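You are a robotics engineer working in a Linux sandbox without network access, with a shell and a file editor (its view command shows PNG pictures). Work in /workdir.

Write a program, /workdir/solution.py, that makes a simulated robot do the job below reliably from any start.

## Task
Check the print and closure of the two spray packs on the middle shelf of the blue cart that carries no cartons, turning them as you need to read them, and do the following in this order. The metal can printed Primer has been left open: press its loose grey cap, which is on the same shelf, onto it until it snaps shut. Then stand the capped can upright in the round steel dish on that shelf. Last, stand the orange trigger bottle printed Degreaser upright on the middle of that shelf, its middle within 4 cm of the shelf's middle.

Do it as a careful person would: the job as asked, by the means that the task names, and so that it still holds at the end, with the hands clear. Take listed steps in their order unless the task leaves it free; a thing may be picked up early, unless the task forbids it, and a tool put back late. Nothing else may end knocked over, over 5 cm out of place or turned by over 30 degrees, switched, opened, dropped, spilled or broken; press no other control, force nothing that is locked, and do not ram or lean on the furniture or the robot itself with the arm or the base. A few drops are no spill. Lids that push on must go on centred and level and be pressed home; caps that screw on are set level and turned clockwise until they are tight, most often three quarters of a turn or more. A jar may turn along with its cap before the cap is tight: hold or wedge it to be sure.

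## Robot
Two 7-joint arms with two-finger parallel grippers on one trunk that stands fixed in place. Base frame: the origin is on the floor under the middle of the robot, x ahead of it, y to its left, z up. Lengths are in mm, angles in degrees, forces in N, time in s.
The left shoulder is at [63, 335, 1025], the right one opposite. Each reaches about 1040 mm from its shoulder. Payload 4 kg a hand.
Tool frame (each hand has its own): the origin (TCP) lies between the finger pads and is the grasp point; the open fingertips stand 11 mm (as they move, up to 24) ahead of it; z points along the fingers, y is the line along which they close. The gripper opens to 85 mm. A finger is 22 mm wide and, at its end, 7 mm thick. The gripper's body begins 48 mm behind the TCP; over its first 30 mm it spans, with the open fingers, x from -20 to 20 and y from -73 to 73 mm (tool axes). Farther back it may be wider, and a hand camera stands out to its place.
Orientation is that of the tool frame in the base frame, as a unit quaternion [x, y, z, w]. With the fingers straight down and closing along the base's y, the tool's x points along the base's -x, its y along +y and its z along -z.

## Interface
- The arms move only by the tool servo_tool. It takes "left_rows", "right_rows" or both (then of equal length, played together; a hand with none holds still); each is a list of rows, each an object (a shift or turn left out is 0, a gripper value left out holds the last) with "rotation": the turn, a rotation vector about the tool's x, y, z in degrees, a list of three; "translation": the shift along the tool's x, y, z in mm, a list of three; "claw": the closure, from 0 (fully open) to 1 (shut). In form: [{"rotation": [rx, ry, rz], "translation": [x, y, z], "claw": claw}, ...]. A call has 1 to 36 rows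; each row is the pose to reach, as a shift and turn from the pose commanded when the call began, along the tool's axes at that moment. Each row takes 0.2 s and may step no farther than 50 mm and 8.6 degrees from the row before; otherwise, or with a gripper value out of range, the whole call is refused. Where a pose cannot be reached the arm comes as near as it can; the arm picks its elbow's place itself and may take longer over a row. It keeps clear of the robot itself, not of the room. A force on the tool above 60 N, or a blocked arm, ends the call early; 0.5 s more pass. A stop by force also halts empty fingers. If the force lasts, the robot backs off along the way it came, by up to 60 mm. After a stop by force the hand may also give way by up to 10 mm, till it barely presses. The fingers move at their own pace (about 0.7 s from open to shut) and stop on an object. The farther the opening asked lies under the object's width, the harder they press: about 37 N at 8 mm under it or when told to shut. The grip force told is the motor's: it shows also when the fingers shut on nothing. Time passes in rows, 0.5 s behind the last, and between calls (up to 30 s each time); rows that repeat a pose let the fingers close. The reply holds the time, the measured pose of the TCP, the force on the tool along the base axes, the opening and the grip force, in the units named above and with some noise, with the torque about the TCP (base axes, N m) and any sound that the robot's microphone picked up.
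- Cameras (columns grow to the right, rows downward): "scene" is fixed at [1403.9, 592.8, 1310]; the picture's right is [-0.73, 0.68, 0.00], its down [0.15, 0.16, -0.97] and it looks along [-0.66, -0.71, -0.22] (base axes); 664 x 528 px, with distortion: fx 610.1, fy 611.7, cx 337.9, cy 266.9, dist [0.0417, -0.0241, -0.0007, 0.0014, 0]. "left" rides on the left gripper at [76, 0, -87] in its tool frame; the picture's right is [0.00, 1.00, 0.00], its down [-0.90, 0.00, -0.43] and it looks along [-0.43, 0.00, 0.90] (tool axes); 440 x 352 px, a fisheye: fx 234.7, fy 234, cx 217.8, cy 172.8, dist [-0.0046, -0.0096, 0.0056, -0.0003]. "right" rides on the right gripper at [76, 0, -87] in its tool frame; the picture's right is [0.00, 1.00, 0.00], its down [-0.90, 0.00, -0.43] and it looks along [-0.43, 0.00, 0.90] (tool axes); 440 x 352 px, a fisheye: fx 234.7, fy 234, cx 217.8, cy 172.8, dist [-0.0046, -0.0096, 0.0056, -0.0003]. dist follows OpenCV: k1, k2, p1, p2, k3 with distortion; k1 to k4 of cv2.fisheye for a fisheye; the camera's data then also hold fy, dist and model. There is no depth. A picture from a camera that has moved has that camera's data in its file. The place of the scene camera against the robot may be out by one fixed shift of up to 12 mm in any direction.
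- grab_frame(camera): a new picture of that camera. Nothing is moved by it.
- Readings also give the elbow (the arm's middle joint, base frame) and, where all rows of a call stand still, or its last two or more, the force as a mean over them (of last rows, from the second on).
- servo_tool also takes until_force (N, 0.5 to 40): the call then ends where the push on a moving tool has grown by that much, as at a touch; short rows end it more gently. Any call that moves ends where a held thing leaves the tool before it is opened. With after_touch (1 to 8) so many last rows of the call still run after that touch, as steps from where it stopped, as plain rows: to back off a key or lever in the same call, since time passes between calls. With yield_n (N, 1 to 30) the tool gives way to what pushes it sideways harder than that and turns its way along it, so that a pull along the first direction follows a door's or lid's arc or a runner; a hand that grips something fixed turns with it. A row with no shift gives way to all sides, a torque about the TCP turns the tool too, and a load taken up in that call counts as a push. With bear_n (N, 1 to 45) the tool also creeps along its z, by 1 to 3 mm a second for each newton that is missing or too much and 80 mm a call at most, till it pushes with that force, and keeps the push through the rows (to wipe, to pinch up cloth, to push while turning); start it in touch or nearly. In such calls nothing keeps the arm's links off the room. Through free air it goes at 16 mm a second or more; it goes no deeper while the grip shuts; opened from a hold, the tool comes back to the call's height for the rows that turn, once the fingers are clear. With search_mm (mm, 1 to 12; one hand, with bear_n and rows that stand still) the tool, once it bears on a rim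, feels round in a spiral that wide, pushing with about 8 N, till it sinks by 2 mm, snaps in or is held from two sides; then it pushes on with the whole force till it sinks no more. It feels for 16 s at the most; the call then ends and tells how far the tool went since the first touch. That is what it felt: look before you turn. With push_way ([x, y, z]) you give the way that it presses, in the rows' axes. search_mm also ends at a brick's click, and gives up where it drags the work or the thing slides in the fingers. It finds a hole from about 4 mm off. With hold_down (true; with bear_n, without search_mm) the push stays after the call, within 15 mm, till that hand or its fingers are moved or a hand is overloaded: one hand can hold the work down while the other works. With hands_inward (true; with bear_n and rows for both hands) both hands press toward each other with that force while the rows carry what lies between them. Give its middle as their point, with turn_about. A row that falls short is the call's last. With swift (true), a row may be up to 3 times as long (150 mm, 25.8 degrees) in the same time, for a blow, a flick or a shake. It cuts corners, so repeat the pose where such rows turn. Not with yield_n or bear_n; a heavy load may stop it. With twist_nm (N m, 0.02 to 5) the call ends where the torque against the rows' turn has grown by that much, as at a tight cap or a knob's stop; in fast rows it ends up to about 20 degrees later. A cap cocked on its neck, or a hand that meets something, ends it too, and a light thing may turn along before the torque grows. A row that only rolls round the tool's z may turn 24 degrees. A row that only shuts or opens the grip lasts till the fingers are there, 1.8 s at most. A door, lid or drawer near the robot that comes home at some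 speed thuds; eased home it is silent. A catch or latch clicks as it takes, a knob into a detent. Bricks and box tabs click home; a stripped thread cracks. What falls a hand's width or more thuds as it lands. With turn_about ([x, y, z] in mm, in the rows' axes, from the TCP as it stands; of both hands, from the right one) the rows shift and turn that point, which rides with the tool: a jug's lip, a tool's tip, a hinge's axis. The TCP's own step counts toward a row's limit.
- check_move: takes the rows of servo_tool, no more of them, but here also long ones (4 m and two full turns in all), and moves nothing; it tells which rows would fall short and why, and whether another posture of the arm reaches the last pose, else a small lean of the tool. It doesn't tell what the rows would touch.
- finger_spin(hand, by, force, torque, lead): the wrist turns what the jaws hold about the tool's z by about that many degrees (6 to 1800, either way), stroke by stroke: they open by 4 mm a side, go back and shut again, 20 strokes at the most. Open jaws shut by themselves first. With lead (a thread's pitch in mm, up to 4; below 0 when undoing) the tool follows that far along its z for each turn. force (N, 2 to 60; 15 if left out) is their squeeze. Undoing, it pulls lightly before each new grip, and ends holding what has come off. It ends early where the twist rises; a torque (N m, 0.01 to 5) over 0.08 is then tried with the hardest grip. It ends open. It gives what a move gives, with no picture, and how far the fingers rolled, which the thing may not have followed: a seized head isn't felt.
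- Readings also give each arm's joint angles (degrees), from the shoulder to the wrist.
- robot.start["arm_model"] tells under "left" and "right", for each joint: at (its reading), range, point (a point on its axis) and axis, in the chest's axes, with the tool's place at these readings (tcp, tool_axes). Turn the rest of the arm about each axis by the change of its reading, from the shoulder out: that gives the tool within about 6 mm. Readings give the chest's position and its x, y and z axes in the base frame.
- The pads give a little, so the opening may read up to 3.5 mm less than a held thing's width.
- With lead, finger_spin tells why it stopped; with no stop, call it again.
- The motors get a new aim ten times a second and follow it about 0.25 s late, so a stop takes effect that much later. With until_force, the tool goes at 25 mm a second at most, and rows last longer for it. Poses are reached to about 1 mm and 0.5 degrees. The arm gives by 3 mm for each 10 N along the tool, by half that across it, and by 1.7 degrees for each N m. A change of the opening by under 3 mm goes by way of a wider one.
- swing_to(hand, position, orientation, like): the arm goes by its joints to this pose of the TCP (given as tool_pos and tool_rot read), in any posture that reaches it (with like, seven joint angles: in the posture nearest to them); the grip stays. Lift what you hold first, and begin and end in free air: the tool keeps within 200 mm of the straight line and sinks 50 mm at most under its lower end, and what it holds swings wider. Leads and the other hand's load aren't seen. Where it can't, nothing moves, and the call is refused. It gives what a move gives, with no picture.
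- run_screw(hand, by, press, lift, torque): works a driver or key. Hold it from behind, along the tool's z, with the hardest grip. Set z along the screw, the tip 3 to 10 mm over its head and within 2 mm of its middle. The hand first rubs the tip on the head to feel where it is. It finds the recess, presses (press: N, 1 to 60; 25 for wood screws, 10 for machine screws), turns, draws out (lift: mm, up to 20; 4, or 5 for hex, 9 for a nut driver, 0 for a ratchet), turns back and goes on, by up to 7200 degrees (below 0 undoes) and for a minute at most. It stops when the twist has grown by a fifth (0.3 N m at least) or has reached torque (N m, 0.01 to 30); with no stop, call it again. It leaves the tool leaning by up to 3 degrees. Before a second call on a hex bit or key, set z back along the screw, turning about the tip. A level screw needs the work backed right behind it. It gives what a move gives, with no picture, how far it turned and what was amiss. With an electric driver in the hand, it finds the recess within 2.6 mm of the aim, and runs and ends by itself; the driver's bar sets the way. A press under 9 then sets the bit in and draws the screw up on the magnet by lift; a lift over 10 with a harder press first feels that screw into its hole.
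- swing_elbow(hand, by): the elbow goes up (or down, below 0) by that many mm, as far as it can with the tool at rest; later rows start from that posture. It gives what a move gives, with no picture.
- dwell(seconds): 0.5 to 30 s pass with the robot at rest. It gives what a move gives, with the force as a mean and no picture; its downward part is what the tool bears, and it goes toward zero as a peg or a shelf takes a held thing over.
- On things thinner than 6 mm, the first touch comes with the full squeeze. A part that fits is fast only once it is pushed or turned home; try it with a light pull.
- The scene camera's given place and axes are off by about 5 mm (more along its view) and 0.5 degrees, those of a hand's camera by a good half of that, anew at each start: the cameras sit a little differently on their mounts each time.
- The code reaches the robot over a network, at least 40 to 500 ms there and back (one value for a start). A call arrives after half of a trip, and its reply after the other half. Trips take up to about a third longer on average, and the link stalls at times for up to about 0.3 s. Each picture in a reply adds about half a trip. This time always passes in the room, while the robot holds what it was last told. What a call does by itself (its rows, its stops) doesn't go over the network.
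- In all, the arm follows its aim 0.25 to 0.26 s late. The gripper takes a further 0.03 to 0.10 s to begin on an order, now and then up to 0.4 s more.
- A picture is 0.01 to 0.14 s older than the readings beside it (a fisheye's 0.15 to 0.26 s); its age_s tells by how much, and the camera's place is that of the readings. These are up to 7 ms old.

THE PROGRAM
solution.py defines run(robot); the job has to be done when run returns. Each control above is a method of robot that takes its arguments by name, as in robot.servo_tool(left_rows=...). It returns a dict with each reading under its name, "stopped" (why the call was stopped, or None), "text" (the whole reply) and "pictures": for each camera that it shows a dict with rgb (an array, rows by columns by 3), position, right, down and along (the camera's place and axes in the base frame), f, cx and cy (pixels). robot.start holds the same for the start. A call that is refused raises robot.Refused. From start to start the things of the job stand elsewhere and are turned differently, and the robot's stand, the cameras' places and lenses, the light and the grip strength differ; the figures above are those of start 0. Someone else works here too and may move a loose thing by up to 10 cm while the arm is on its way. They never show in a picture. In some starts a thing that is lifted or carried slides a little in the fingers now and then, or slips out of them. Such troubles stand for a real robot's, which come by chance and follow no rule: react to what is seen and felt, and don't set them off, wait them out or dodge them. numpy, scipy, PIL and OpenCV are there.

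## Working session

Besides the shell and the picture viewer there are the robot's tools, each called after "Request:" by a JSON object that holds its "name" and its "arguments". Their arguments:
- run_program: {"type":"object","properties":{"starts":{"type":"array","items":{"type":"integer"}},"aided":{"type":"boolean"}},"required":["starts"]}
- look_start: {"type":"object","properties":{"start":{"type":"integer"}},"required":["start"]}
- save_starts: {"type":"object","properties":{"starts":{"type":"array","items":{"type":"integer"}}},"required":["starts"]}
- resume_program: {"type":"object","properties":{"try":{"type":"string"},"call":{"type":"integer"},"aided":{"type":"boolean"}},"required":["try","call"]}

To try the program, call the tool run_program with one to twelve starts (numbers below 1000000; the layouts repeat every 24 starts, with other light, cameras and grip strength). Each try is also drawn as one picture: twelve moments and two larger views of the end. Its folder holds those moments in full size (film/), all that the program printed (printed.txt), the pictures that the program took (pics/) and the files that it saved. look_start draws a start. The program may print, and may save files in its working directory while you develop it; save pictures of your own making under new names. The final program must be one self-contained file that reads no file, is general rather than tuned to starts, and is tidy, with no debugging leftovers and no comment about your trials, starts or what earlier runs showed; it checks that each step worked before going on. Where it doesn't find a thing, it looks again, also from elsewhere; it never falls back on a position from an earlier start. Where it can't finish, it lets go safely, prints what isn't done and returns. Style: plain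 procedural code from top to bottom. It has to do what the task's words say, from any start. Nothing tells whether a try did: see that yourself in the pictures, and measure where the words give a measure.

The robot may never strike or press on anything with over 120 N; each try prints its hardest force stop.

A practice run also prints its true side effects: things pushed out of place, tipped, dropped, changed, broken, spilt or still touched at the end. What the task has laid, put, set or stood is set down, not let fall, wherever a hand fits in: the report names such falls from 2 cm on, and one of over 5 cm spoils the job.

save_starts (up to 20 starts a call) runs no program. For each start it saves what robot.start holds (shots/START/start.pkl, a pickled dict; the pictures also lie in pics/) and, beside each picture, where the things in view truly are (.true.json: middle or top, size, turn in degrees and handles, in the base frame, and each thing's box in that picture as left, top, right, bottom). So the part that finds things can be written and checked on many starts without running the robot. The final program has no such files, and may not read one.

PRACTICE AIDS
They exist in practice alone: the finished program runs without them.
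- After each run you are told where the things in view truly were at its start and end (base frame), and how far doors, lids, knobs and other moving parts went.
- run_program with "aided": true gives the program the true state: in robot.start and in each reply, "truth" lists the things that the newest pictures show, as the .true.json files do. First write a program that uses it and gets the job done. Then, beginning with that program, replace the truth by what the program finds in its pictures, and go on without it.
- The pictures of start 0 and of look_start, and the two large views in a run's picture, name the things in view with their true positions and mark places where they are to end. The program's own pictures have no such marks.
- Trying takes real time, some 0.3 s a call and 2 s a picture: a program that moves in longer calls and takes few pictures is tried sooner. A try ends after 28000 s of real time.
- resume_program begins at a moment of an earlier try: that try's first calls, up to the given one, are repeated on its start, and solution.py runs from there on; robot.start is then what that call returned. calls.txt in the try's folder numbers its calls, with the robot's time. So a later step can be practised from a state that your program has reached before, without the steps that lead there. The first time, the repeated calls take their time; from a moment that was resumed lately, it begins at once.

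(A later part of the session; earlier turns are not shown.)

```bash
cd /workdir; for r in 020_start31 020_start40; do echo $r; grep "==\|HOOK\|Error\|Trouble" runs/$r/log.txt | cut -c1-150; done
```

```text
020_start31
===== variant 10 168 0 41 160
   == before inhand [  -2.7   -0.3 -159.5] relyaw 98 tilt 0 F [-0.2 -0.3  0.4] T [0. 2. 1.] o 38.5
   == gripped inhand [  -8.6    0.6 -167.7] relyaw 92 tilt 0 F [ 0.4 -0.5 -0.9] T [-3. -2.  0.] o 32.6
   == touch inhand [  -8.     0.7 -167.7] relyaw 92 tilt 0 F [ 0.5 -0.8 -3.4] T [-13. -11.   1.] o 32.6
   == open inhand [  -8.     0.9 -167.8] relyaw 92 tilt 1 F [ 0.2 -0.7 -1.8] T [ 6. -1. -1.] o 40.5
   == down inhand [ -10.2   -0.1 -159.6] relyaw 89 tilt 0 F [-0.6 -0.7 -0.8] T [-1.  4.  1.] o 40.5
   == back 15 inhand [   4.7   -0.7 -161.8] relyaw 89 tilt 0 F [-0.2 -0.3  0.1] T [ 1. -3.  2.] o 40.5
   == back 30 inhand [  19.9   -1.1 -161.9] relyaw 89 tilt 0 F [ 0.  -0.2  0.6] T [-1.  1. -2.] o 40.5
   == back 45 inhand [  34.1   -0.2 -163.1] relyaw 89 tilt 0 F [ 0.8  0.4 -0.3] T [ 2. -2. -1.] o 40.5
   == back 60 inhand [  49.8   -0.3 -163.7] relyaw 89 tilt 0 F [-0.3  0.6  0.1] T [-2. -1. -2.] o 40.5
   == after inhand [  49.8   -0.3 -163.7] relyaw 89 tilt 0 F [-0.3  0.6  0.1] T [-2. -1. -2.] o 40.5
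===== variant 10 168 8 37 None
   == before inhand [  41.9    1.2 -162.7] relyaw 89 tilt 0 F [0.5 0.1 0.3] T [ 3. -2.  2.] o 40.5
   == gripped inhand [  -8.3   -0.2 -168.1] relyaw 88 tilt 0 F [ 0.5  0.7 -0.2] T [-4.  1.  1.] o 32.1
   == touch inhand [ -16.4   -0.1 -167.9] relyaw 89 tilt 7 F [-0.6  0.3 -3.3] T [  3. -10.  -1.] o 32.1
   == open inhand [ -17.3   -0.  -168.5] relyaw 89 tilt 7 F [-0.7 -0.4  0.1] T [ 3. -1.  1.] o 36.8
   == back 15 inhand [ -12.3   -0.4 -168. ] relyaw 88 tilt 2 F [ 0.3 -0.1 -3.2] T [11. -3.  1.] o 36.5
   == back 30 inhand [  -8.9   -4.  -169.2] relyaw 88 tilt 3 F [-0.1 -0.1 -3.6] T [  5. -11.  -1.] o 36.7
   == back 45 inhand [  -6.5   -6.9 -170.6] relyaw 86 tilt 6 F [-0.7  0.7 -4.4] T [ 7. -8. -2.] o 36.7
   HOOKED
   == after inhand [ -14.    -6.5 -170.1] relyaw 87 tilt 6 F [-1.4 -1.1  1.5] T [-3. -4. -6.] o 36.7
===== variant 10 168 8 41 None
   == before inhand [ -14.5   -5.6 -169.7] relyaw 86 tilt 7 F [-0.2 -0.5 -0.9] T [ 0. -2. -3.] o 40.8
020_start40
===== variant 18 170 8 41 160
   == before inhand [  -0.8   -0.6 -160.2] relyaw 96 tilt 0 F [ 0.6  0.9 -0.4] T [3. 1. 2.] o 37.4
   == gripped inhand [ -15.7    1.2 -169.9] relyaw 82 tilt 1 F [ 1.5  1.6 -0.1] T [ -2. -21.   0.] o 33.7
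   == touch inhand [ -23.6    1.4 -168.2] relyaw 82 tilt 8 F [-0.6  0.  -2.8] T [  3. -17.   0.] o 33.8
   == open inhand [ -22.6    1.4 -167.8] relyaw 82 tilt 8 F [-0.3  0.5 -2.3] T [ 7. -6. -3.] o 41.0
   == down inhand [ -22.7    1.1 -161.4] relyaw 82 tilt 8 F [-0.6  0.6  0.5] T [0. 1. 2.] o 41.0
   == back 15 inhand [ -18.8    1.1 -162.3] relyaw 80 tilt 3 F [0.3 0.1 0.5] T [ 2. -1.  0.] o 41.0
   == back 30 inhand [  -8.4    1.1 -162.4] relyaw 79 tilt 0 F [0.  0.9 1.3] T [-1. -4.  2.] o 41.0
   == back 45 inhand [   6.4    3.2 -162.7] relyaw 79 tilt 0 F [-0.4 -0.6 -0.2] T [-1.  0.  2.] o 41.0
   == back 60 inhand [  21.8    2.7 -163.6] relyaw 79 tilt 0 F [-0.4 -0.1  0.8] T [-1.  1. -2.] o 41.0
   == after inhand [  21.8    2.7 -163.6] relyaw 79 tilt 0 F [-0.4 -0.1  0.8] T [-1.  1. -2.] o 41.0
===== variant 18 170 8 37 None
   == before inhand [  42.8    2.8 -163.1] relyaw 79 tilt 0 F [ 0.7 -0.4 -1.1] T [1. 1. 3.] o 41.0
   == gripped inhand [ -18.5    0.6 -170.2] relyaw 77 tilt 0 F [ 0.2 -1.  -0.4] T [-6. -6.  3.] o 32.5
   == touch inhand [ -26.9   -0.4 -168.7] relyaw 77 tilt 8 F [ 0.5 -0.2 -2.7] T [  0. -21.  -2.] o 32.5
   == open inhand [ -25.9    0.7 -168.6] relyaw 78 tilt 8 F [ 0.3 -0.4 -2.2] T [ 7. -6.  4.] o 36.9
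   == back 15 inhand [ -20.6   -0.6 -169. ] relyaw 78 tilt 4 F [ 0.5  0.6 -4. ] T [  6. -11.  -1.] o 36.9
   == back 30 inhand [ -16.9   -4.3 -169.8] relyaw 78 tilt 5 F [-0.8  0.  -2.9] T [  6. -12.   0.] o 36.9
   == back 45 inhand [ -17.2   -7.1 -171.5] relyaw 77 tilt 7 F [ 0.6  0.1 -2.9] T [  7. -12.  -2.] o 36.9
   HOOKED
   == after inhand [ -23.8   -7.4 -171.2] relyaw 78 tilt 10 F [ 0.3 -1.2 -0.4] T [ 3.  1. -2.] o 36.9
===== variant 10 168 8 41 160
   == before inhand [ -24.3   -7.1 -171. ] relyaw 78 tilt 10 F [ 0.7 -0.5 -0.2] T [ 2. -2.  1.] o 37.8
```

```bash
cd /workdir && wc -l dev/p*.py && cat dev/make.sh && cat dev/p1_head.py
```

```text
   34 dev/p1_head.py
  210 dev/p2_see.py
   63 dev/p2b_cart.py
  105 dev/p3_plan.py
  196 dev/p4_move.py
  418 dev/p5_job.py
   68 dev/p9_dev.py
 1094 total
cd /workdir/dev; cat p1_head.py p2_see.py p2b_cart.py p3_plan.py p4_move.py p5_job.py > final.py
if [ "$1" = dev ]; then cat final.py p9_dev.py > ../solution.py; else cp final.py ../solution.py; fi
python3 -m py_compile ../solution.py; wc -l final.py
"""Cap the primer can, stand it in the steel dish and centre the degreaser bottle on the shelf.

Lengths are in mm and angles in degrees. A place is (x, y, z, yaw) of a thing's foot, in the base
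frame. The cart's own frame has its origin under the shelf's middle and x pointing into the cart.
"""
import itertools
from collections import namedtuple
from types import SimpleNamespace

import cv2
import numpy as np
from scipy.spatial.transform import Rotation

SHELF_Z = 885.0
DISH_FLOOR = 14.0
CAP_SEAT = 147.0
ANY, GREY, ORANGE, BLUE = range(4)

Grip = namedtuple("Grip", "height ahead aside pitch opening width lift")
CAP_FROM_ABOVE = Grip(height=40, ahead=1, aside=0, pitch=24, opening=85, width=65, lift=18)
CAP_LEVEL = Grip(height=36, ahead=2, aside=0, pitch=3, opening=85, width=65, lift=20)
CAN_GRIP = Grip(height=88, ahead=-4, aside=0, pitch=5, opening=85, width=64, lift=66)
# One finger has to pass between the bottle's collar and its trigger.
COLLAR_GRIP = Grip(height=160, ahead=0, aside=-1.5, pitch=4, opening=41, width=32, lift=14)
STAND_OFF = 85

# The least outline match that counts as seen, from afar and with the fingers in the way.
SEEN = {"cart": 0.44, "cap": 0.5, "can": 0.41, "dish": 0.34, "bottle": 0.45}
SEEN_CLOSE = 0.2


class Trouble(Exception):
    """A step did not go as planned."""
```

```bash
cd /workdir && cat dev/p2_see.py dev/p2b_cart.py
```

```text
# ---------------------------------------------------------------- pictures

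def turn_z(yaw):
    """Rotation matrices about the vertical."""
    angle = np.radians(yaw)
    cos, sin, zero = np.cos(angle), np.sin(angle), np.zeros_like(angle)
    return np.stack([cos, -sin, zero, sin, cos, zero, zero, zero, zero + 1], -1).reshape(np.shape(yaw) + (3, 3))


def grid(*ranges):
    return np.array(list(itertools.product(*ranges)), float)


def placed(points, places):
    """Points of a thing in the base frame, for one place or for many."""
    return points @ turn_z(-places[..., 3]) + places[..., None, :3]


def make_view(picture, shift=0.0):
    image = cv2.GaussianBlur(picture["rgb"].astype(np.float32), (0, 0), 0.7)
    free = np.zeros(image.shape[:2], np.float32)
    free[3:-3, 3:-3] = 1
    axes = np.array([picture["right"], picture["down"], picture["along"]], float)
    return dict(picture, image=image, free=free, axes=axes, eye=np.array(picture["position"]) + shift)


def project(view, points):
    local = (points - view["eye"]) @ view["axes"].T
    across = np.hypot(local[..., 0], local[..., 1]) + 1e-9
    angle = np.arctan2(across, local[..., 2])
    k = view["dist"]
    if view["model"] == "fisheye":
        radius = np.minimum(angle, 1.5)
        radius = radius * np.polyval([k[3], k[2], k[1], k[0], 1], radius ** 2)
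    else:
        radius = np.tan(np.minimum(angle, 0.85))
        radius = radius * np.polyval([k[4], k[1], k[0], 1], radius ** 2)
    return local[..., :2] * (radius / across)[..., None] * [view["f"], view["fy"]] + [view["cx"], view["cy"]]


def sample(image, pixels):
    return cv2.remap(image, pixels.astype(np.float32), None, cv2.INTER_LINEAR)


def ramp(value, low, high):
    return np.clip((value - low) / (high - low), 0, 1)


def tones(colour):
    """How much each colour counts as ANY, GREY, ORANGE and BLUE."""
    red, green, blue = np.moveaxis(colour, -1, 0)
    light = colour.max(-1)
    grey = ramp((light - colour.min(-1)) / (light + 15), 0.45, 0.3) * ramp(light, 30, 70)
    orange = ramp((red - blue) / (red + 20), 0.3, 0.55) * ramp((red - green) / (red + 20), 0.1, 0.22)
    return np.ones_like(grey), grey, orange, ramp((blue - red) / (blue + 80), 0.2, 0.4)


def edge_match(view, ends, tone, reach):
    """How clearly the picture shows edges (places x edges x 2 ends x 3) that have the tone on their right."""
    pixels = project(view, ends)
    middle, along = pixels.mean(2), pixels[:, :, 1] - pixels[:, :, 0]
    width = 1.0 + reach * view["f"] / np.linalg.norm(ends[:, :, 0] - view["eye"], axis=-1)
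    along *= (width / (np.linalg.norm(along, axis=-1) + 1e-9))[..., None]
    inward = along[..., ::-1] * [-1, 1]
    inner = sample(view["image"], middle + inward)
    across = np.linalg.norm(inner - sample(view["image"], middle - inward), axis=-1)
    lengthwise = np.linalg.norm(inner - sample(view["image"], middle + inward + 2 * along), axis=-1)
    match = np.choose(tone, tones(inner)) * across / (across + lengthwise + 25)
    seen = sample(view["free"], middle)
    return (match * seen).sum(1) / (0.75 * seen.sum(1) + 0.25 * len(tone))


def refine(match, guess, scales, steps):
    """Climb match(candidates, step) on ever finer grids; a scale of 0 holds that coordinate."""
    offsets = grid(*[np.arange(-2, 3) * scale if scale else [0] for scale in scales])
    offsets = offsets[np.argsort(np.abs(offsets).sum(1))]
    for step in steps:
        for _ in range(3):
            scores = match(guess + offsets * step, step)
            guess = guess + offsets[scores.argmax()] * step
            if scores.argmax() == 0:
                break
    return guess, scores.max()


# ---------------------------------------------------------------- outlines of the things

def edges(tone, corners, count):
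    """Cut a clockwise line through the corners into edges; a row is (end, end, tone)."""
    corners = np.array(corners, float)
    length = np.r_[0, np.cumsum(np.linalg.norm(np.diff(corners, axis=0), axis=1))]
    cuts = np.linspace(0, length[-1], count + 1)
    points = np.stack([np.interp(cuts, length, column) for column in corners.T], 1)
    return [(a, b, tone) for a, b in zip(points[:-1], points[1:])]


def sides(tone, rings, count):
    """Both flanks of a stack of rings, each (offset, height, half length, half width)."""
    return (edges(tone, [ring + (-90,) for ring in rings], count)
            + edges(tone, [ring + (90,) for ring in rings[::-1]], count))


def arc(tone, ring, start, end, count):
    """Part of a ring: 0 faces the camera, -90 is its left flank and -180 its far side."""
    return edges(tone, [ring + (start,), ring + (end,)], count)


def face(tone, half_width, corners, count):
    """Part of the rim of a flat side face, as (offset, height), clockwise when the offsets grow to the left."""
    return edges(tone, [corner + (0, half_width, 0) for corner in corners], count)


def outline(*parts):
    rows = sum(parts, [])
    return np.array([row[:2] for row in rows]), np.array([row[2] for row in rows])


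def disc(height, radius):
    return 0, height, radius, radius


CAN_BODY = sides(ANY, [disc(5, 31.5), disc(143, 31.7)], 20) + arc(ANY, disc(0.5, 32.5), 70, -70, 10)
OUTLINES = {
    "cap": outline(sides(GREY, [disc(2, 31), disc(44, 31)], 8), arc(GREY, disc(51, 30.8), -80, -280, 28),
                   arc(GREY, disc(0.5, 31), 70, -70, 14)),
    "open can": outline(CAN_BODY, arc(ORANGE, disc(144.8, 31.7), -70, 70, 24),
                        sides(GREY, [disc(150, 30.2), disc(161, 23)], 4),
                        sides(GREY, [disc(168, 6.3), disc(177, 6.3)], 3), arc(GREY, disc(178, 6.3), -120, -240, 3)),
    "capped can": outline(CAN_BODY, arc(ORANGE, disc(CAP_SEAT, 32.8), -70, 70, 24),
                          sides(GREY, [disc(149, 32.1), disc(191, 31.2)], 10), arc(GREY, disc(198.2, 29), -100, -260, 16)),
    "dish": outline(arc(GREY, disc(42.4, 74.5), 180, -180, 64)),
    "bottle": outline(
        sides(ORANGE, [(0, 6, 40.3, 25.5), (0, 62, 41, 25.5), (0, 98, 33.5, 22.5), disc(138.5, 12.7),
                       disc(160, 12.5)], 26),
        arc(ORANGE, (0, 2, 38, 24), 70, -70, 10),
        sides(ORANGE, [disc(165, 15.6), disc(184, 15.6)], 4), arc(ORANGE, disc(164, 15.6), 60, -60, 5),
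        sides(ORANGE, [(43.5, 157, 2, 3), (44.8, 173, 3.5, 3), (38.2, 197, 4, 3)], 7),
        arc(ORANGE, (51, 220.5, 7, 7), -120, -240, 3), arc(ORANGE, (51, 206.5, 7, 7), 60, -60, 3),
        face(ORANGE, 6.5, [(57, 208), (57, 220)], 2), face(GREY, 9.5, [(43.5, 207), (43.5, 221)], 2),
        arc(GREY, (12, 223, 34, 14), -120, -240, 6), face(GREY, 13, [(-22, 223), (-30.5, 214), (-38, 186)], 7),
        face(GREY, 7, [(-31, 182), (-14, 191), (14, 193.3), (40, 201.5)], 11)),
}


def outline_match(view, name, places, reach):
    """How well the thing's outline fits the picture at each of the places."""
    ends, tone = OUTLINES[name]
    offset, height, length, width, around = np.moveaxis(ends, -1, 0)
    eye = ((view["eye"] - places[:, None, :3]) @ turn_z(places[:, 3]))[:, None]
    around = np.radians(around)
    around = np.where((eye[..., 2] < height) & (np.cos(around) < 0), np.pi - around, around)
    distance = np.hypot(eye[..., 0] - offset, eye[..., 1])
    normal = (np.arctan2(eye[..., 1], eye[..., 0] - offset) + around
              - np.arcsin(np.minimum(width / distance, 1)) * np.sin(around))
    cos, sin = length * np.cos(normal), width * np.sin(normal)
    size = np.hypot(cos, sin) + 1e-9
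    points = np.stack([offset + length * cos / size, width * sin / size, height + 0 * size], -1)
    points = np.where(((length == 0) & (eye[..., 1] < 0))[..., None], points[:, :, ::-1], points)
    points = placed(points.reshape(len(places), -1, 3), places)
    return edge_match(view, points.reshape(len(places), -1, 2, 3), tone, reach)


def thing_match(view, name, places, reach):
    shapes = ("open can", "capped can") if name == "can" else (name,)
    return np.max([outline_match(view, shape, places, reach) for shape in shapes], axis=0)


def fit_thing(view, name, guess, scales=(1, 1, 0), steps=(5, 2.5, 1.2, 0.6, 0.3)):
    """The place near the guess where the thing's outline fits best, and how well."""
    return refine(lambda places, step: thing_match(view, name, places, step),
                  guess, (*scales, 3 if name == "bottle" else 0), steps)


PAD_EDGES = outline(*[edges(GREY, [(11, a, -26), (11, a, 11.5), (11, b, 11.5), (11, b, -26), (11, a, -26)], 40)
                      for a, b in ((-49.8, -44.5), (44.5, 49.8))])


def camera_shift(view, position, axes):
    """How far the hand camera sits from its stated place (tool axes), told by the open fingers' pads."""
    ends, tone = PAD_EDGES

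    def match(shifts, step):
        return edge_match(view, (ends - shifts[:, None, None]) @ axes.T + position, tone, step)

    guesses = grid(*[np.arange(-8, 9, 1.0)] * 3)
    return refine(match, guesses[match(guesses, 0.8).argmax()], (1, 1, 1), (0.5, 0.25))


def hand_boxes(opening):
    """The hand in tool axes, as (low corner, high corner); the first five are in its camera's view."""
    half, ahead = opening / 2, 13 * (1 - (opening / 85) ** 2)
    jaw = np.array([[(-11, half, ahead - 26), (11, half + 9, ahead + 11)],
                    [(-18, half - 6, -50), (18, half + 31, ahead - 28)]])
    span = 56 + opening / 5
    rest = np.array([[(-20, -span, -80), (20, span, -48)], [(-54, -42, -118), (42, 42, -80)],
                     [(42, -22, -112), (97, 22, -84)], [(0, -46, -160), (68, 46, -136)],
                     [(-40, -40, -330), (40, 40, -118)]])
    return np.concatenate([jaw, np.sort(jaw * [1, -1, 1], 1), rest])


def box_points(box, spacing):
    """Points along the edges of a box."""
    points = grid(*[np.linspace(low, high, int((high - low) / spacing) + 2) for low, high in box.T])
    return points[((points == box[0]) | (points == box[1])).sum(1) >= 2]


def cover(view, points):
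    """Leave out of the view what lies behind a convex body."""
    cv2.fillConvexPoly(view["free"], cv2.convexHull(project(view, points).round().astype(np.int32)), 0)


# ---------------------------------------------------------------- the carts

def cart_beams():
    levels = ((205, 240), (520, 555), (861, 895), (1204, 1238))
    posts = [[(x - 21, y - 23, 200), (x + 21, y + 23, 1238)] for x, y in grid((-241, 241), (-246, 246))]
    ends = [[(x - 19, -223, low), (x + 19, 223, high)] for x in (-241, 241) for low, high in levels]
    flanks = [[(-220, y - 16, low), (220, y + 16, high)] for y in (-253, 253) for low, high in levels]
    return np.array(posts + ends + flanks, float)


BEAMS = cart_beams()
CART_BOXES = np.concatenate([BEAMS[BEAMS[:, 1, 2] > 800], [[(-222, -237, 861), (222, 237, SHELF_Z)],
                                                          [(-222, -237, 1216), (222, 237, 1238)]]])
RAIL_EDGES = outline(*[edges(BLUE, line, 24) for line in (
    [(-223, 210, 895), (-223, -210, 895)], [(-257, -210, 862), (-257, 210, 862)],
    [(-190, -240, 885), (200, -240, 885)], [(200, -267.5, 895), (-150, -267.5, 895)],
    [(200, 248, 885), (-190, 248, 885)], [(-150, 269.5, 895), (200, 269.5, 895)],
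    [(230, -200, 885), (230, 200, 885)])])


def find_carts(views):
    """Places of the blue carts, from how much of a cart's frame falls on blue in the pictures."""
    maps = [(tones(view["image"])[BLUE] - 0.45) * view["free"] for view in views]
    cores = [np.linspace(*(beam + np.outer((1, -1), np.minimum((beam[1] - beam[0]) / 2, 22))), 7)[1:-1] for beam in BEAMS]
    skins = [box_points(beam + [[3], [-3]], 80) for beam in BEAMS]

    def match(places, parts):
        points = placed(np.concatenate(parts), places)
        return sum(sample(blue, project(view, points)).mean(1) for view, blue in zip(views, maps))

    places = grid(np.arange(620, 1260, 20), np.arange(-1000, 900, 20), [0], np.arange(-42, 43, 6))
    scores = np.concatenate([match(part, cores) for part in np.array_split(places, 40)])
    carts = []
    while scores.max() > 0.1 and len(carts) < 2:
        cart, _ = refine(lambda near, _: match(near, skins), places[scores.argmax()], (1, 1, 0, 0.25), (10, 5, 2.5))
        carts.append(cart)
        scores[np.linalg.norm(places[:, :2] - cart[:2], axis=1) < 500] = 0
    return carts


def carton_share(views, cart):
    """The share of the cart's lower shelf that shows cardboard instead of the black mat."""
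    points = placed(grid(np.linspace(-190, 0, 12), np.linspace(-170, 170, 20), [548]), cart)[None]
    card = shown = 0
    for view in views:
        pixels = project(view, points)
        colour, seen = sample(view["image"], pixels), sample(view["free"], pixels)
        seen *= 1 - tones(colour)[BLUE]
        card += (seen * (colour[..., 0] > 1.15 * colour[..., 2] + 10)).sum()
        shown += seen.sum()
    return (card + 5) / (shown + 10)


def fit_cart(view, cart):
    """The cart's place to a few mm, from the blue rails around the mat."""
    ends, tone = RAIL_EDGES

    def match(places, step):
        return edge_match(view, placed(ends.reshape(-1, 3), places).reshape(len(places), -1, 2, 3), tone, step)

    return refine(match, cart, (1, 1, 0, 0.25), (10, 5, 2.5, 1.2, 0.6))
```

```bash
cd /workdir && cat dev/p3_plan.py dev/p4_move.py
```

```text
# ---------------------------------------------------------------- room and reach
# A spot is (x, y, z, yaw, pitch) of the TCP, with the camera up and the fingers closing sideways.

BODIES = {  # upright cylinders: offset along the thing, radius, bottom, top
    "cap": [(0, 33, 0, 51)],
    "can": [(0, 33, 0, 198)],
    "dish": [(0, 75, 0, 42)],
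    "bottle": [(-15, 26, 0, 100), (15, 26, 0, 100), (0, 28, 100, 120), (0, 19, 120, 135), (0, 14, 135, 190),
               (-26, 15, 180, 220), (0, 15, 190, 225), (25, 15, 195, 225), (46, 12, 200, 225), (42, 5, 155, 200)],
}
SIDE = {"left": 1, "right": -1}
UPPER_ARM, FOREARM, HAND = 420.8, 314.4, 309.5


def body_points(cylinders):
    angles = np.radians(np.arange(0, 360, 22.5))
    return np.array([(offset + radius * np.cos(angle), radius * np.sin(angle), height)
                     for offset, radius, bottom, top in cylinders
                     for height in np.linspace(bottom, top, int((top - bottom) / 40) + 2) for angle in angles])


def spot_axes(spots):
    return Rotation.from_euler("ZY", spots[..., 3:], degrees=True).as_matrix() @ [[0, 0, 1], [0, -1, 0], [1, 0, 0]]


def backed(spot, distance):
    """The spot drawn back along the fingers."""
    return spot - distance * np.r_[spot_axes(spot)[:, 2], 0, 0]


def raised(spot, height):
    return spot + [0, 0, height, 0, 0]


def between(corners, step, turn):
    """Spots along straight lines through the corners, without the first."""
    lines = []
    for start, end in zip(corners[:-1], corners[1:]):
        count = max(np.linalg.norm((end - start)[:3]) / step, np.linalg.norm((end - start)[3:]) / turn)
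        lines.append(np.linspace(start, end, int(count) + 2)[1:])
    return np.concatenate(lines)


def unit(vectors):
    return vectors / np.linalg.norm(vectors, axis=-1, keepdims=True)


def arm_links(hand, spots):
    """The wrist's distance from the shoulder, and the directions of upper arm and forearm with the elbow up."""
    wrist = spots[:, :3] - HAND * spot_axes(spots)[:, :, 2] - [60, 335 * SIDE[hand], 1025]
    span = np.linalg.norm(wrist, axis=1, keepdims=True)
    ahead = wrist / span
    up = unit([0, 0, 1] - ahead * ahead[:, 2:])
    outward = 0.94 * up + 0.34 * SIDE[hand] * np.cross(up, ahead)
    cos = np.clip((UPPER_ARM ** 2 + span ** 2 - FOREARM ** 2) / (2 * UPPER_ARM * span), -1, 1)
    upper = unit(cos * ahead + np.sqrt(1 - cos ** 2) * outward)
    return span[:, 0], upper, unit(wrist - UPPER_ARM * upper)


def joint_angles(hand, spot):
    """A posture for the spot from which the whole shelf can be reached without turning the wrist over."""
    _, (upper,), (fore,) = arm_links(hand, spot[None])
    shoulder = np.arctan(upper[1] / upper[0]), np.sign(upper[0]) * np.arccos(upper[2])
    frame = Rotation.from_euler("ZY", shoulder)
    fore = frame.inv().apply(fore)
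    elbow = np.arctan2(fore[1], fore[0]), np.arccos(fore[2])
    frame = frame * Rotation.from_euler("ZY", elbow)
    roll, bend, twist = (frame.inv() * Rotation.from_matrix(spot_axes(spot) * [-1, -1, 1])).as_euler("ZYZ")
    wrist = roll % (2 * np.pi) - np.pi, -bend, twist % (2 * np.pi) - np.pi
    side = SIDE[hand]
    return np.degrees(np.r_[shoulder, elbow, wrist]) * [-side, 1, side, 1, side, 1, side]


def reach_gaps(hand, spots):
    """How far the arm stays from full stretch, from full fold and from its wrist's limit."""
    span, _, fore = arm_links(hand, spots)
    bend = np.degrees(np.arccos(np.clip((fore * spot_axes(spots)[:, :, 2]).sum(1), -1, 1)))
    return np.array([730 - span.max(), (span.min() - 260) / 2, 116 - bend.max()])


def room_gaps(points, carts, things):
    """The least distance from the points to each part of the carts and of the things."""
    gaps = []
    for cart in carts:
        local = (points - cart[:3]) @ turn_z(cart[3])
        for low, high in CART_BOXES:
            outside = np.maximum(low - local, local - high)
            gaps.append((np.linalg.norm(np.maximum(outside, 0), axis=1) + np.minimum(outside.max(1), 0)).min())
    for cylinders, place in things:
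        local = (points - place[:3]) @ turn_z(place[3])
        for offset, radius, bottom, top in cylinders:
            sideways = np.hypot(local[:, 0] - offset, local[:, 1]) - radius
            gaps.append(np.maximum(sideways, np.maximum(bottom - local[:, 2], local[:, 2] - top)).min())
    return np.array(gaps)


def swept(points, spots):
    """Points that ride with the tool, at each of the spots."""
    return (points @ np.swapaxes(spot_axes(spots), 1, 2) + spots[:, None, :3]).reshape(-1, 3)


def hand_points(opening):
    return np.concatenate([box_points(box, 16) for box in hand_boxes(opening)])


# ---------------------------------------------------------------- moving

def note(job, reply):
    job.readings.update(reply)
    heard = str(reply.get("heard"))
    job.snapped = "snap" in heard or job.snapped and "pop" not in heard
    return reply


def reading(job, name):
    return job.readings[job.hand + "_" + name]


def tool_pose(job):
    return np.array(reading(job, "tool_pos"), float), Rotation.from_quat(reading(job, "tool_rot")).as_matrix()


def as_spot(pose):
    position, axes = pose
    return np.r_[position, np.degrees(np.arctan2(axes[1, 2], axes[0, 2])), -np.degrees(np.arcsin(axes[2, 2]))]


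def servo(job, rows, **options):
    return note(job, job.robot.servo_tool(**{job.hand + "_rows": rows}, **options))


def glide(job, corners, step=20, **options):
    """Move in straight lines through the corners; tells why the move ended early, if it did."""
    spots = between([as_spot(job.aim), *corners, corners[-1]], step, 5)
    for part in np.array_split(spots, len(spots) // 36 + 1):
        position, axes = job.aim
        turns = Rotation.from_matrix(axes.T @ spot_axes(part)).as_rotvec(degrees=True)
        rows = [{"translation": shift.tolist(), "rotation": turn.tolist()}
                for shift, turn in zip((part[:, :3] - position) @ axes, turns)]
        stopped = servo(job, rows, **options)["stopped"]
        job.aim = part[-1, :3], spot_axes(part[-1])
        if stopped or np.linalg.norm(tool_pose(job)[0] - job.aim[0]) > 16:
            job.aim = tool_pose(job)
            return stopped or "out of reach"
    return None


def move(job, corners, step=20, **options):
    stopped = glide(job, corners, step, **options)
    if stopped:
        raise Trouble("a move ended early: " + stopped)


def at_height(job, spot):
    """The spot at the height that the hand is told to keep now."""
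    return np.r_[spot[:2], job.aim[0][2], spot[3:]]


def settle(job, spot, slack=1.2):
    """Take out what the arm's give has left between the TCP and the spot."""
    for _ in range(3):
        if np.linalg.norm(as_spot(tool_pose(job)) - spot) < slack:
            return
        job.aim = tool_pose(job)
        move(job, [spot])


def set_opening(job, opening):
    if abs(reading(job, "opening") - opening) > 3:
        servo(job, [{"claw": 1 - opening / 85}] * 2)


def swing(job, spot):
    orientation = Rotation.from_matrix(spot_axes(spot)).as_quat()
    reply = note(job, job.robot.swing_to(hand=job.hand, position=spot[:3].tolist(), orientation=orientation.tolist(),
                                         like=joint_angles(job.hand, spot).tolist()))
    job.aim = tool_pose(job)
    if reply["stopped"]:
        raise Trouble("a swing ended early: " + reply["stopped"])


def rest_spot(hand, bearing):
    """The arm folded up above the carts' height, pointing that way."""
    return np.r_[turn_z(bearing) @ [410, 0, 1340] + [60, 335 * SIDE[hand], 0], bearing, -5]


def cart_spot(job, x, y, z, yaw, pitch):
    return np.r_[placed(np.array([[x, y, z]], float), job.carts[0])[0], job.carts[0][3] + yaw, pitch]


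def look_spots(job):
    """Spots from which the hand camera sees the whole shelf, turned so that the arm has room."""
    spots = []
    for y, yaw in ((0, 0), (120, -15), (-120, 15)):
        turned = [cart_spot(job, -330, y, 1045, yaw + turn, 25) for turn in (0, 8, -8, 16, -16)]
        spots.append(min(turned, key=lambda spot: gap_cost(reach_gaps(job.hand, spot[None]))))
    return spots


def facing_cart(job):
    x, y = look_spots(job)[0][:2] - [60, 335 * SIDE[job.hand]]
    return rest_spot(job.hand, np.degrees(np.arctan2(y, x)))


def use_hand(job, hand):
    """Put the working arm aside and bring this one in front of the shelf."""
    if hand == job.hand:
        return
    if job.at_cart:
        travel(job, look_spots(job)[0])
    job.at_cart = False
    swing(job, facing_cart(job))
    swing(job, rest_spot(job.hand, 60 * SIDE[job.hand]))
    job.hand = hand
    swing(job, facing_cart(job))
    swing(job, look_spots(job)[0])
    job.at_cart = True


# ---------------------------------------------------------------- planning

def gap_cost(gaps):
    """0 with ample room everywhere, infinite with none somewhere."""
    return np.inf if gaps.min() < 0 else (np.maximum(24 - gaps, 0) ** 3).sum() / 24


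def obstacles(job, skip):
    return [(BODIES[name], place) for name, place in job.things.items() if name not in skip]


def all_gaps(job, hand, spots, points, skip=()):
    return np.r_[reach_gaps(hand, spots), room_gaps(swept(points, spots), job.carts, obstacles(job, skip))]


def crowding(job, hand, spots, points, skip=()):
    """The cost of taking points that ride with the tool through the spots."""
    return gap_cost(all_gaps(job, hand, spots, points, skip))


def grip_spot(place, yaw, grip, hold=None):
    """Where the TCP is when it takes a thing that stands at the place, or has it there in that hold."""
    if hold is None:
        shift = turn_z(yaw) @ [-grip.ahead, 0, grip.height] + turn_z(place[3]) @ [grip.aside, 0, 0]
    else:
        shift = -turn_z(yaw) @ hold[:3]
    return np.r_[place[:3] + shift, yaw, grip.pitch]


def held_place(job):
    spot = as_spot(tool_pose(job))
    return np.r_[spot[:3] + turn_z(spot[3]) @ job.hold[:3], spot[3] + job.hold[3]]


def approach_cost(job, hand, spot, grip, skip=()):
    """The cost of reaching the spot along the fingers; a stretched arm counts too, as it lifts poorly."""
    spots = np.linspace(backed(spot, STAND_OFF), spot, 5)
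    stretch = max(arm_links(hand, spots)[0].max() - 620, 0)
    return crowding(job, hand, spots, hand_points(grip.opening), skip) + 5 * stretch


def stance(job, hand, name, places, grips, skip=()):
    """The roomiest way (cost, place, yaw) for a hand to hold the thing at one of the places, the first preferred."""
    ways = []
    for place in places:
        lifted = placed(body_points(BODIES[name]), place + [0, 0, grips[0].lift, 0])
        own = gap_cost(room_gaps(lifted, job.carts, obstacles(job, (name, *skip)))) + 6 * apart(place, places[0])
        for turn in range(-48, 49, 6):
            yaw = job.carts[0][3] + turn
            cost = own + turn ** 2 / 30
            for grip in grips:
                if cost < min([way[0] for way in ways], default=np.inf):
                    cost += approach_cost(job, hand, grip_spot(place, yaw, grip), grip, skip)
            ways.append((cost, place, yaw))
    return min(ways, key=lambda way: way[0])


def free_way(job, goal):
    """Corners of a way to the goal around everything known, drawing the hand back where that gives more room."""
    points = hand_points(reading(job, "opening"))
    if job.held:
        position, axes = tool_pose(job)
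        points = np.r_[points, (placed(body_points(BODIES[job.held]), held_place(job)) - position) @ axes]
    start = as_spot(job.aim)
    already_near = np.minimum(all_gaps(job, job.hand, start[None], points, [job.held]) - 2, 0)
    best, route = np.inf, None
    for out, back in itertools.product((0, 50, 110, 190), repeat=2):
        if out + back < best:
            corners = [spot - np.r_[turn_z(spot[3])[:, 0] * distance, 0, 0]
                       for spot, distance in ((start, out), (goal, back)) if distance] + [goal]
            gaps = all_gaps(job, job.hand, between([start, *corners], 18, 5), points, [job.held])
            cost = gap_cost(gaps - already_near) + out + back
            if cost < best:
                best, route = cost, corners
    if route is None:
        raise Trouble("there is no free way")
    return route


def travel(job, goal, step=22):
    move(job, free_way(job, goal), step)
```

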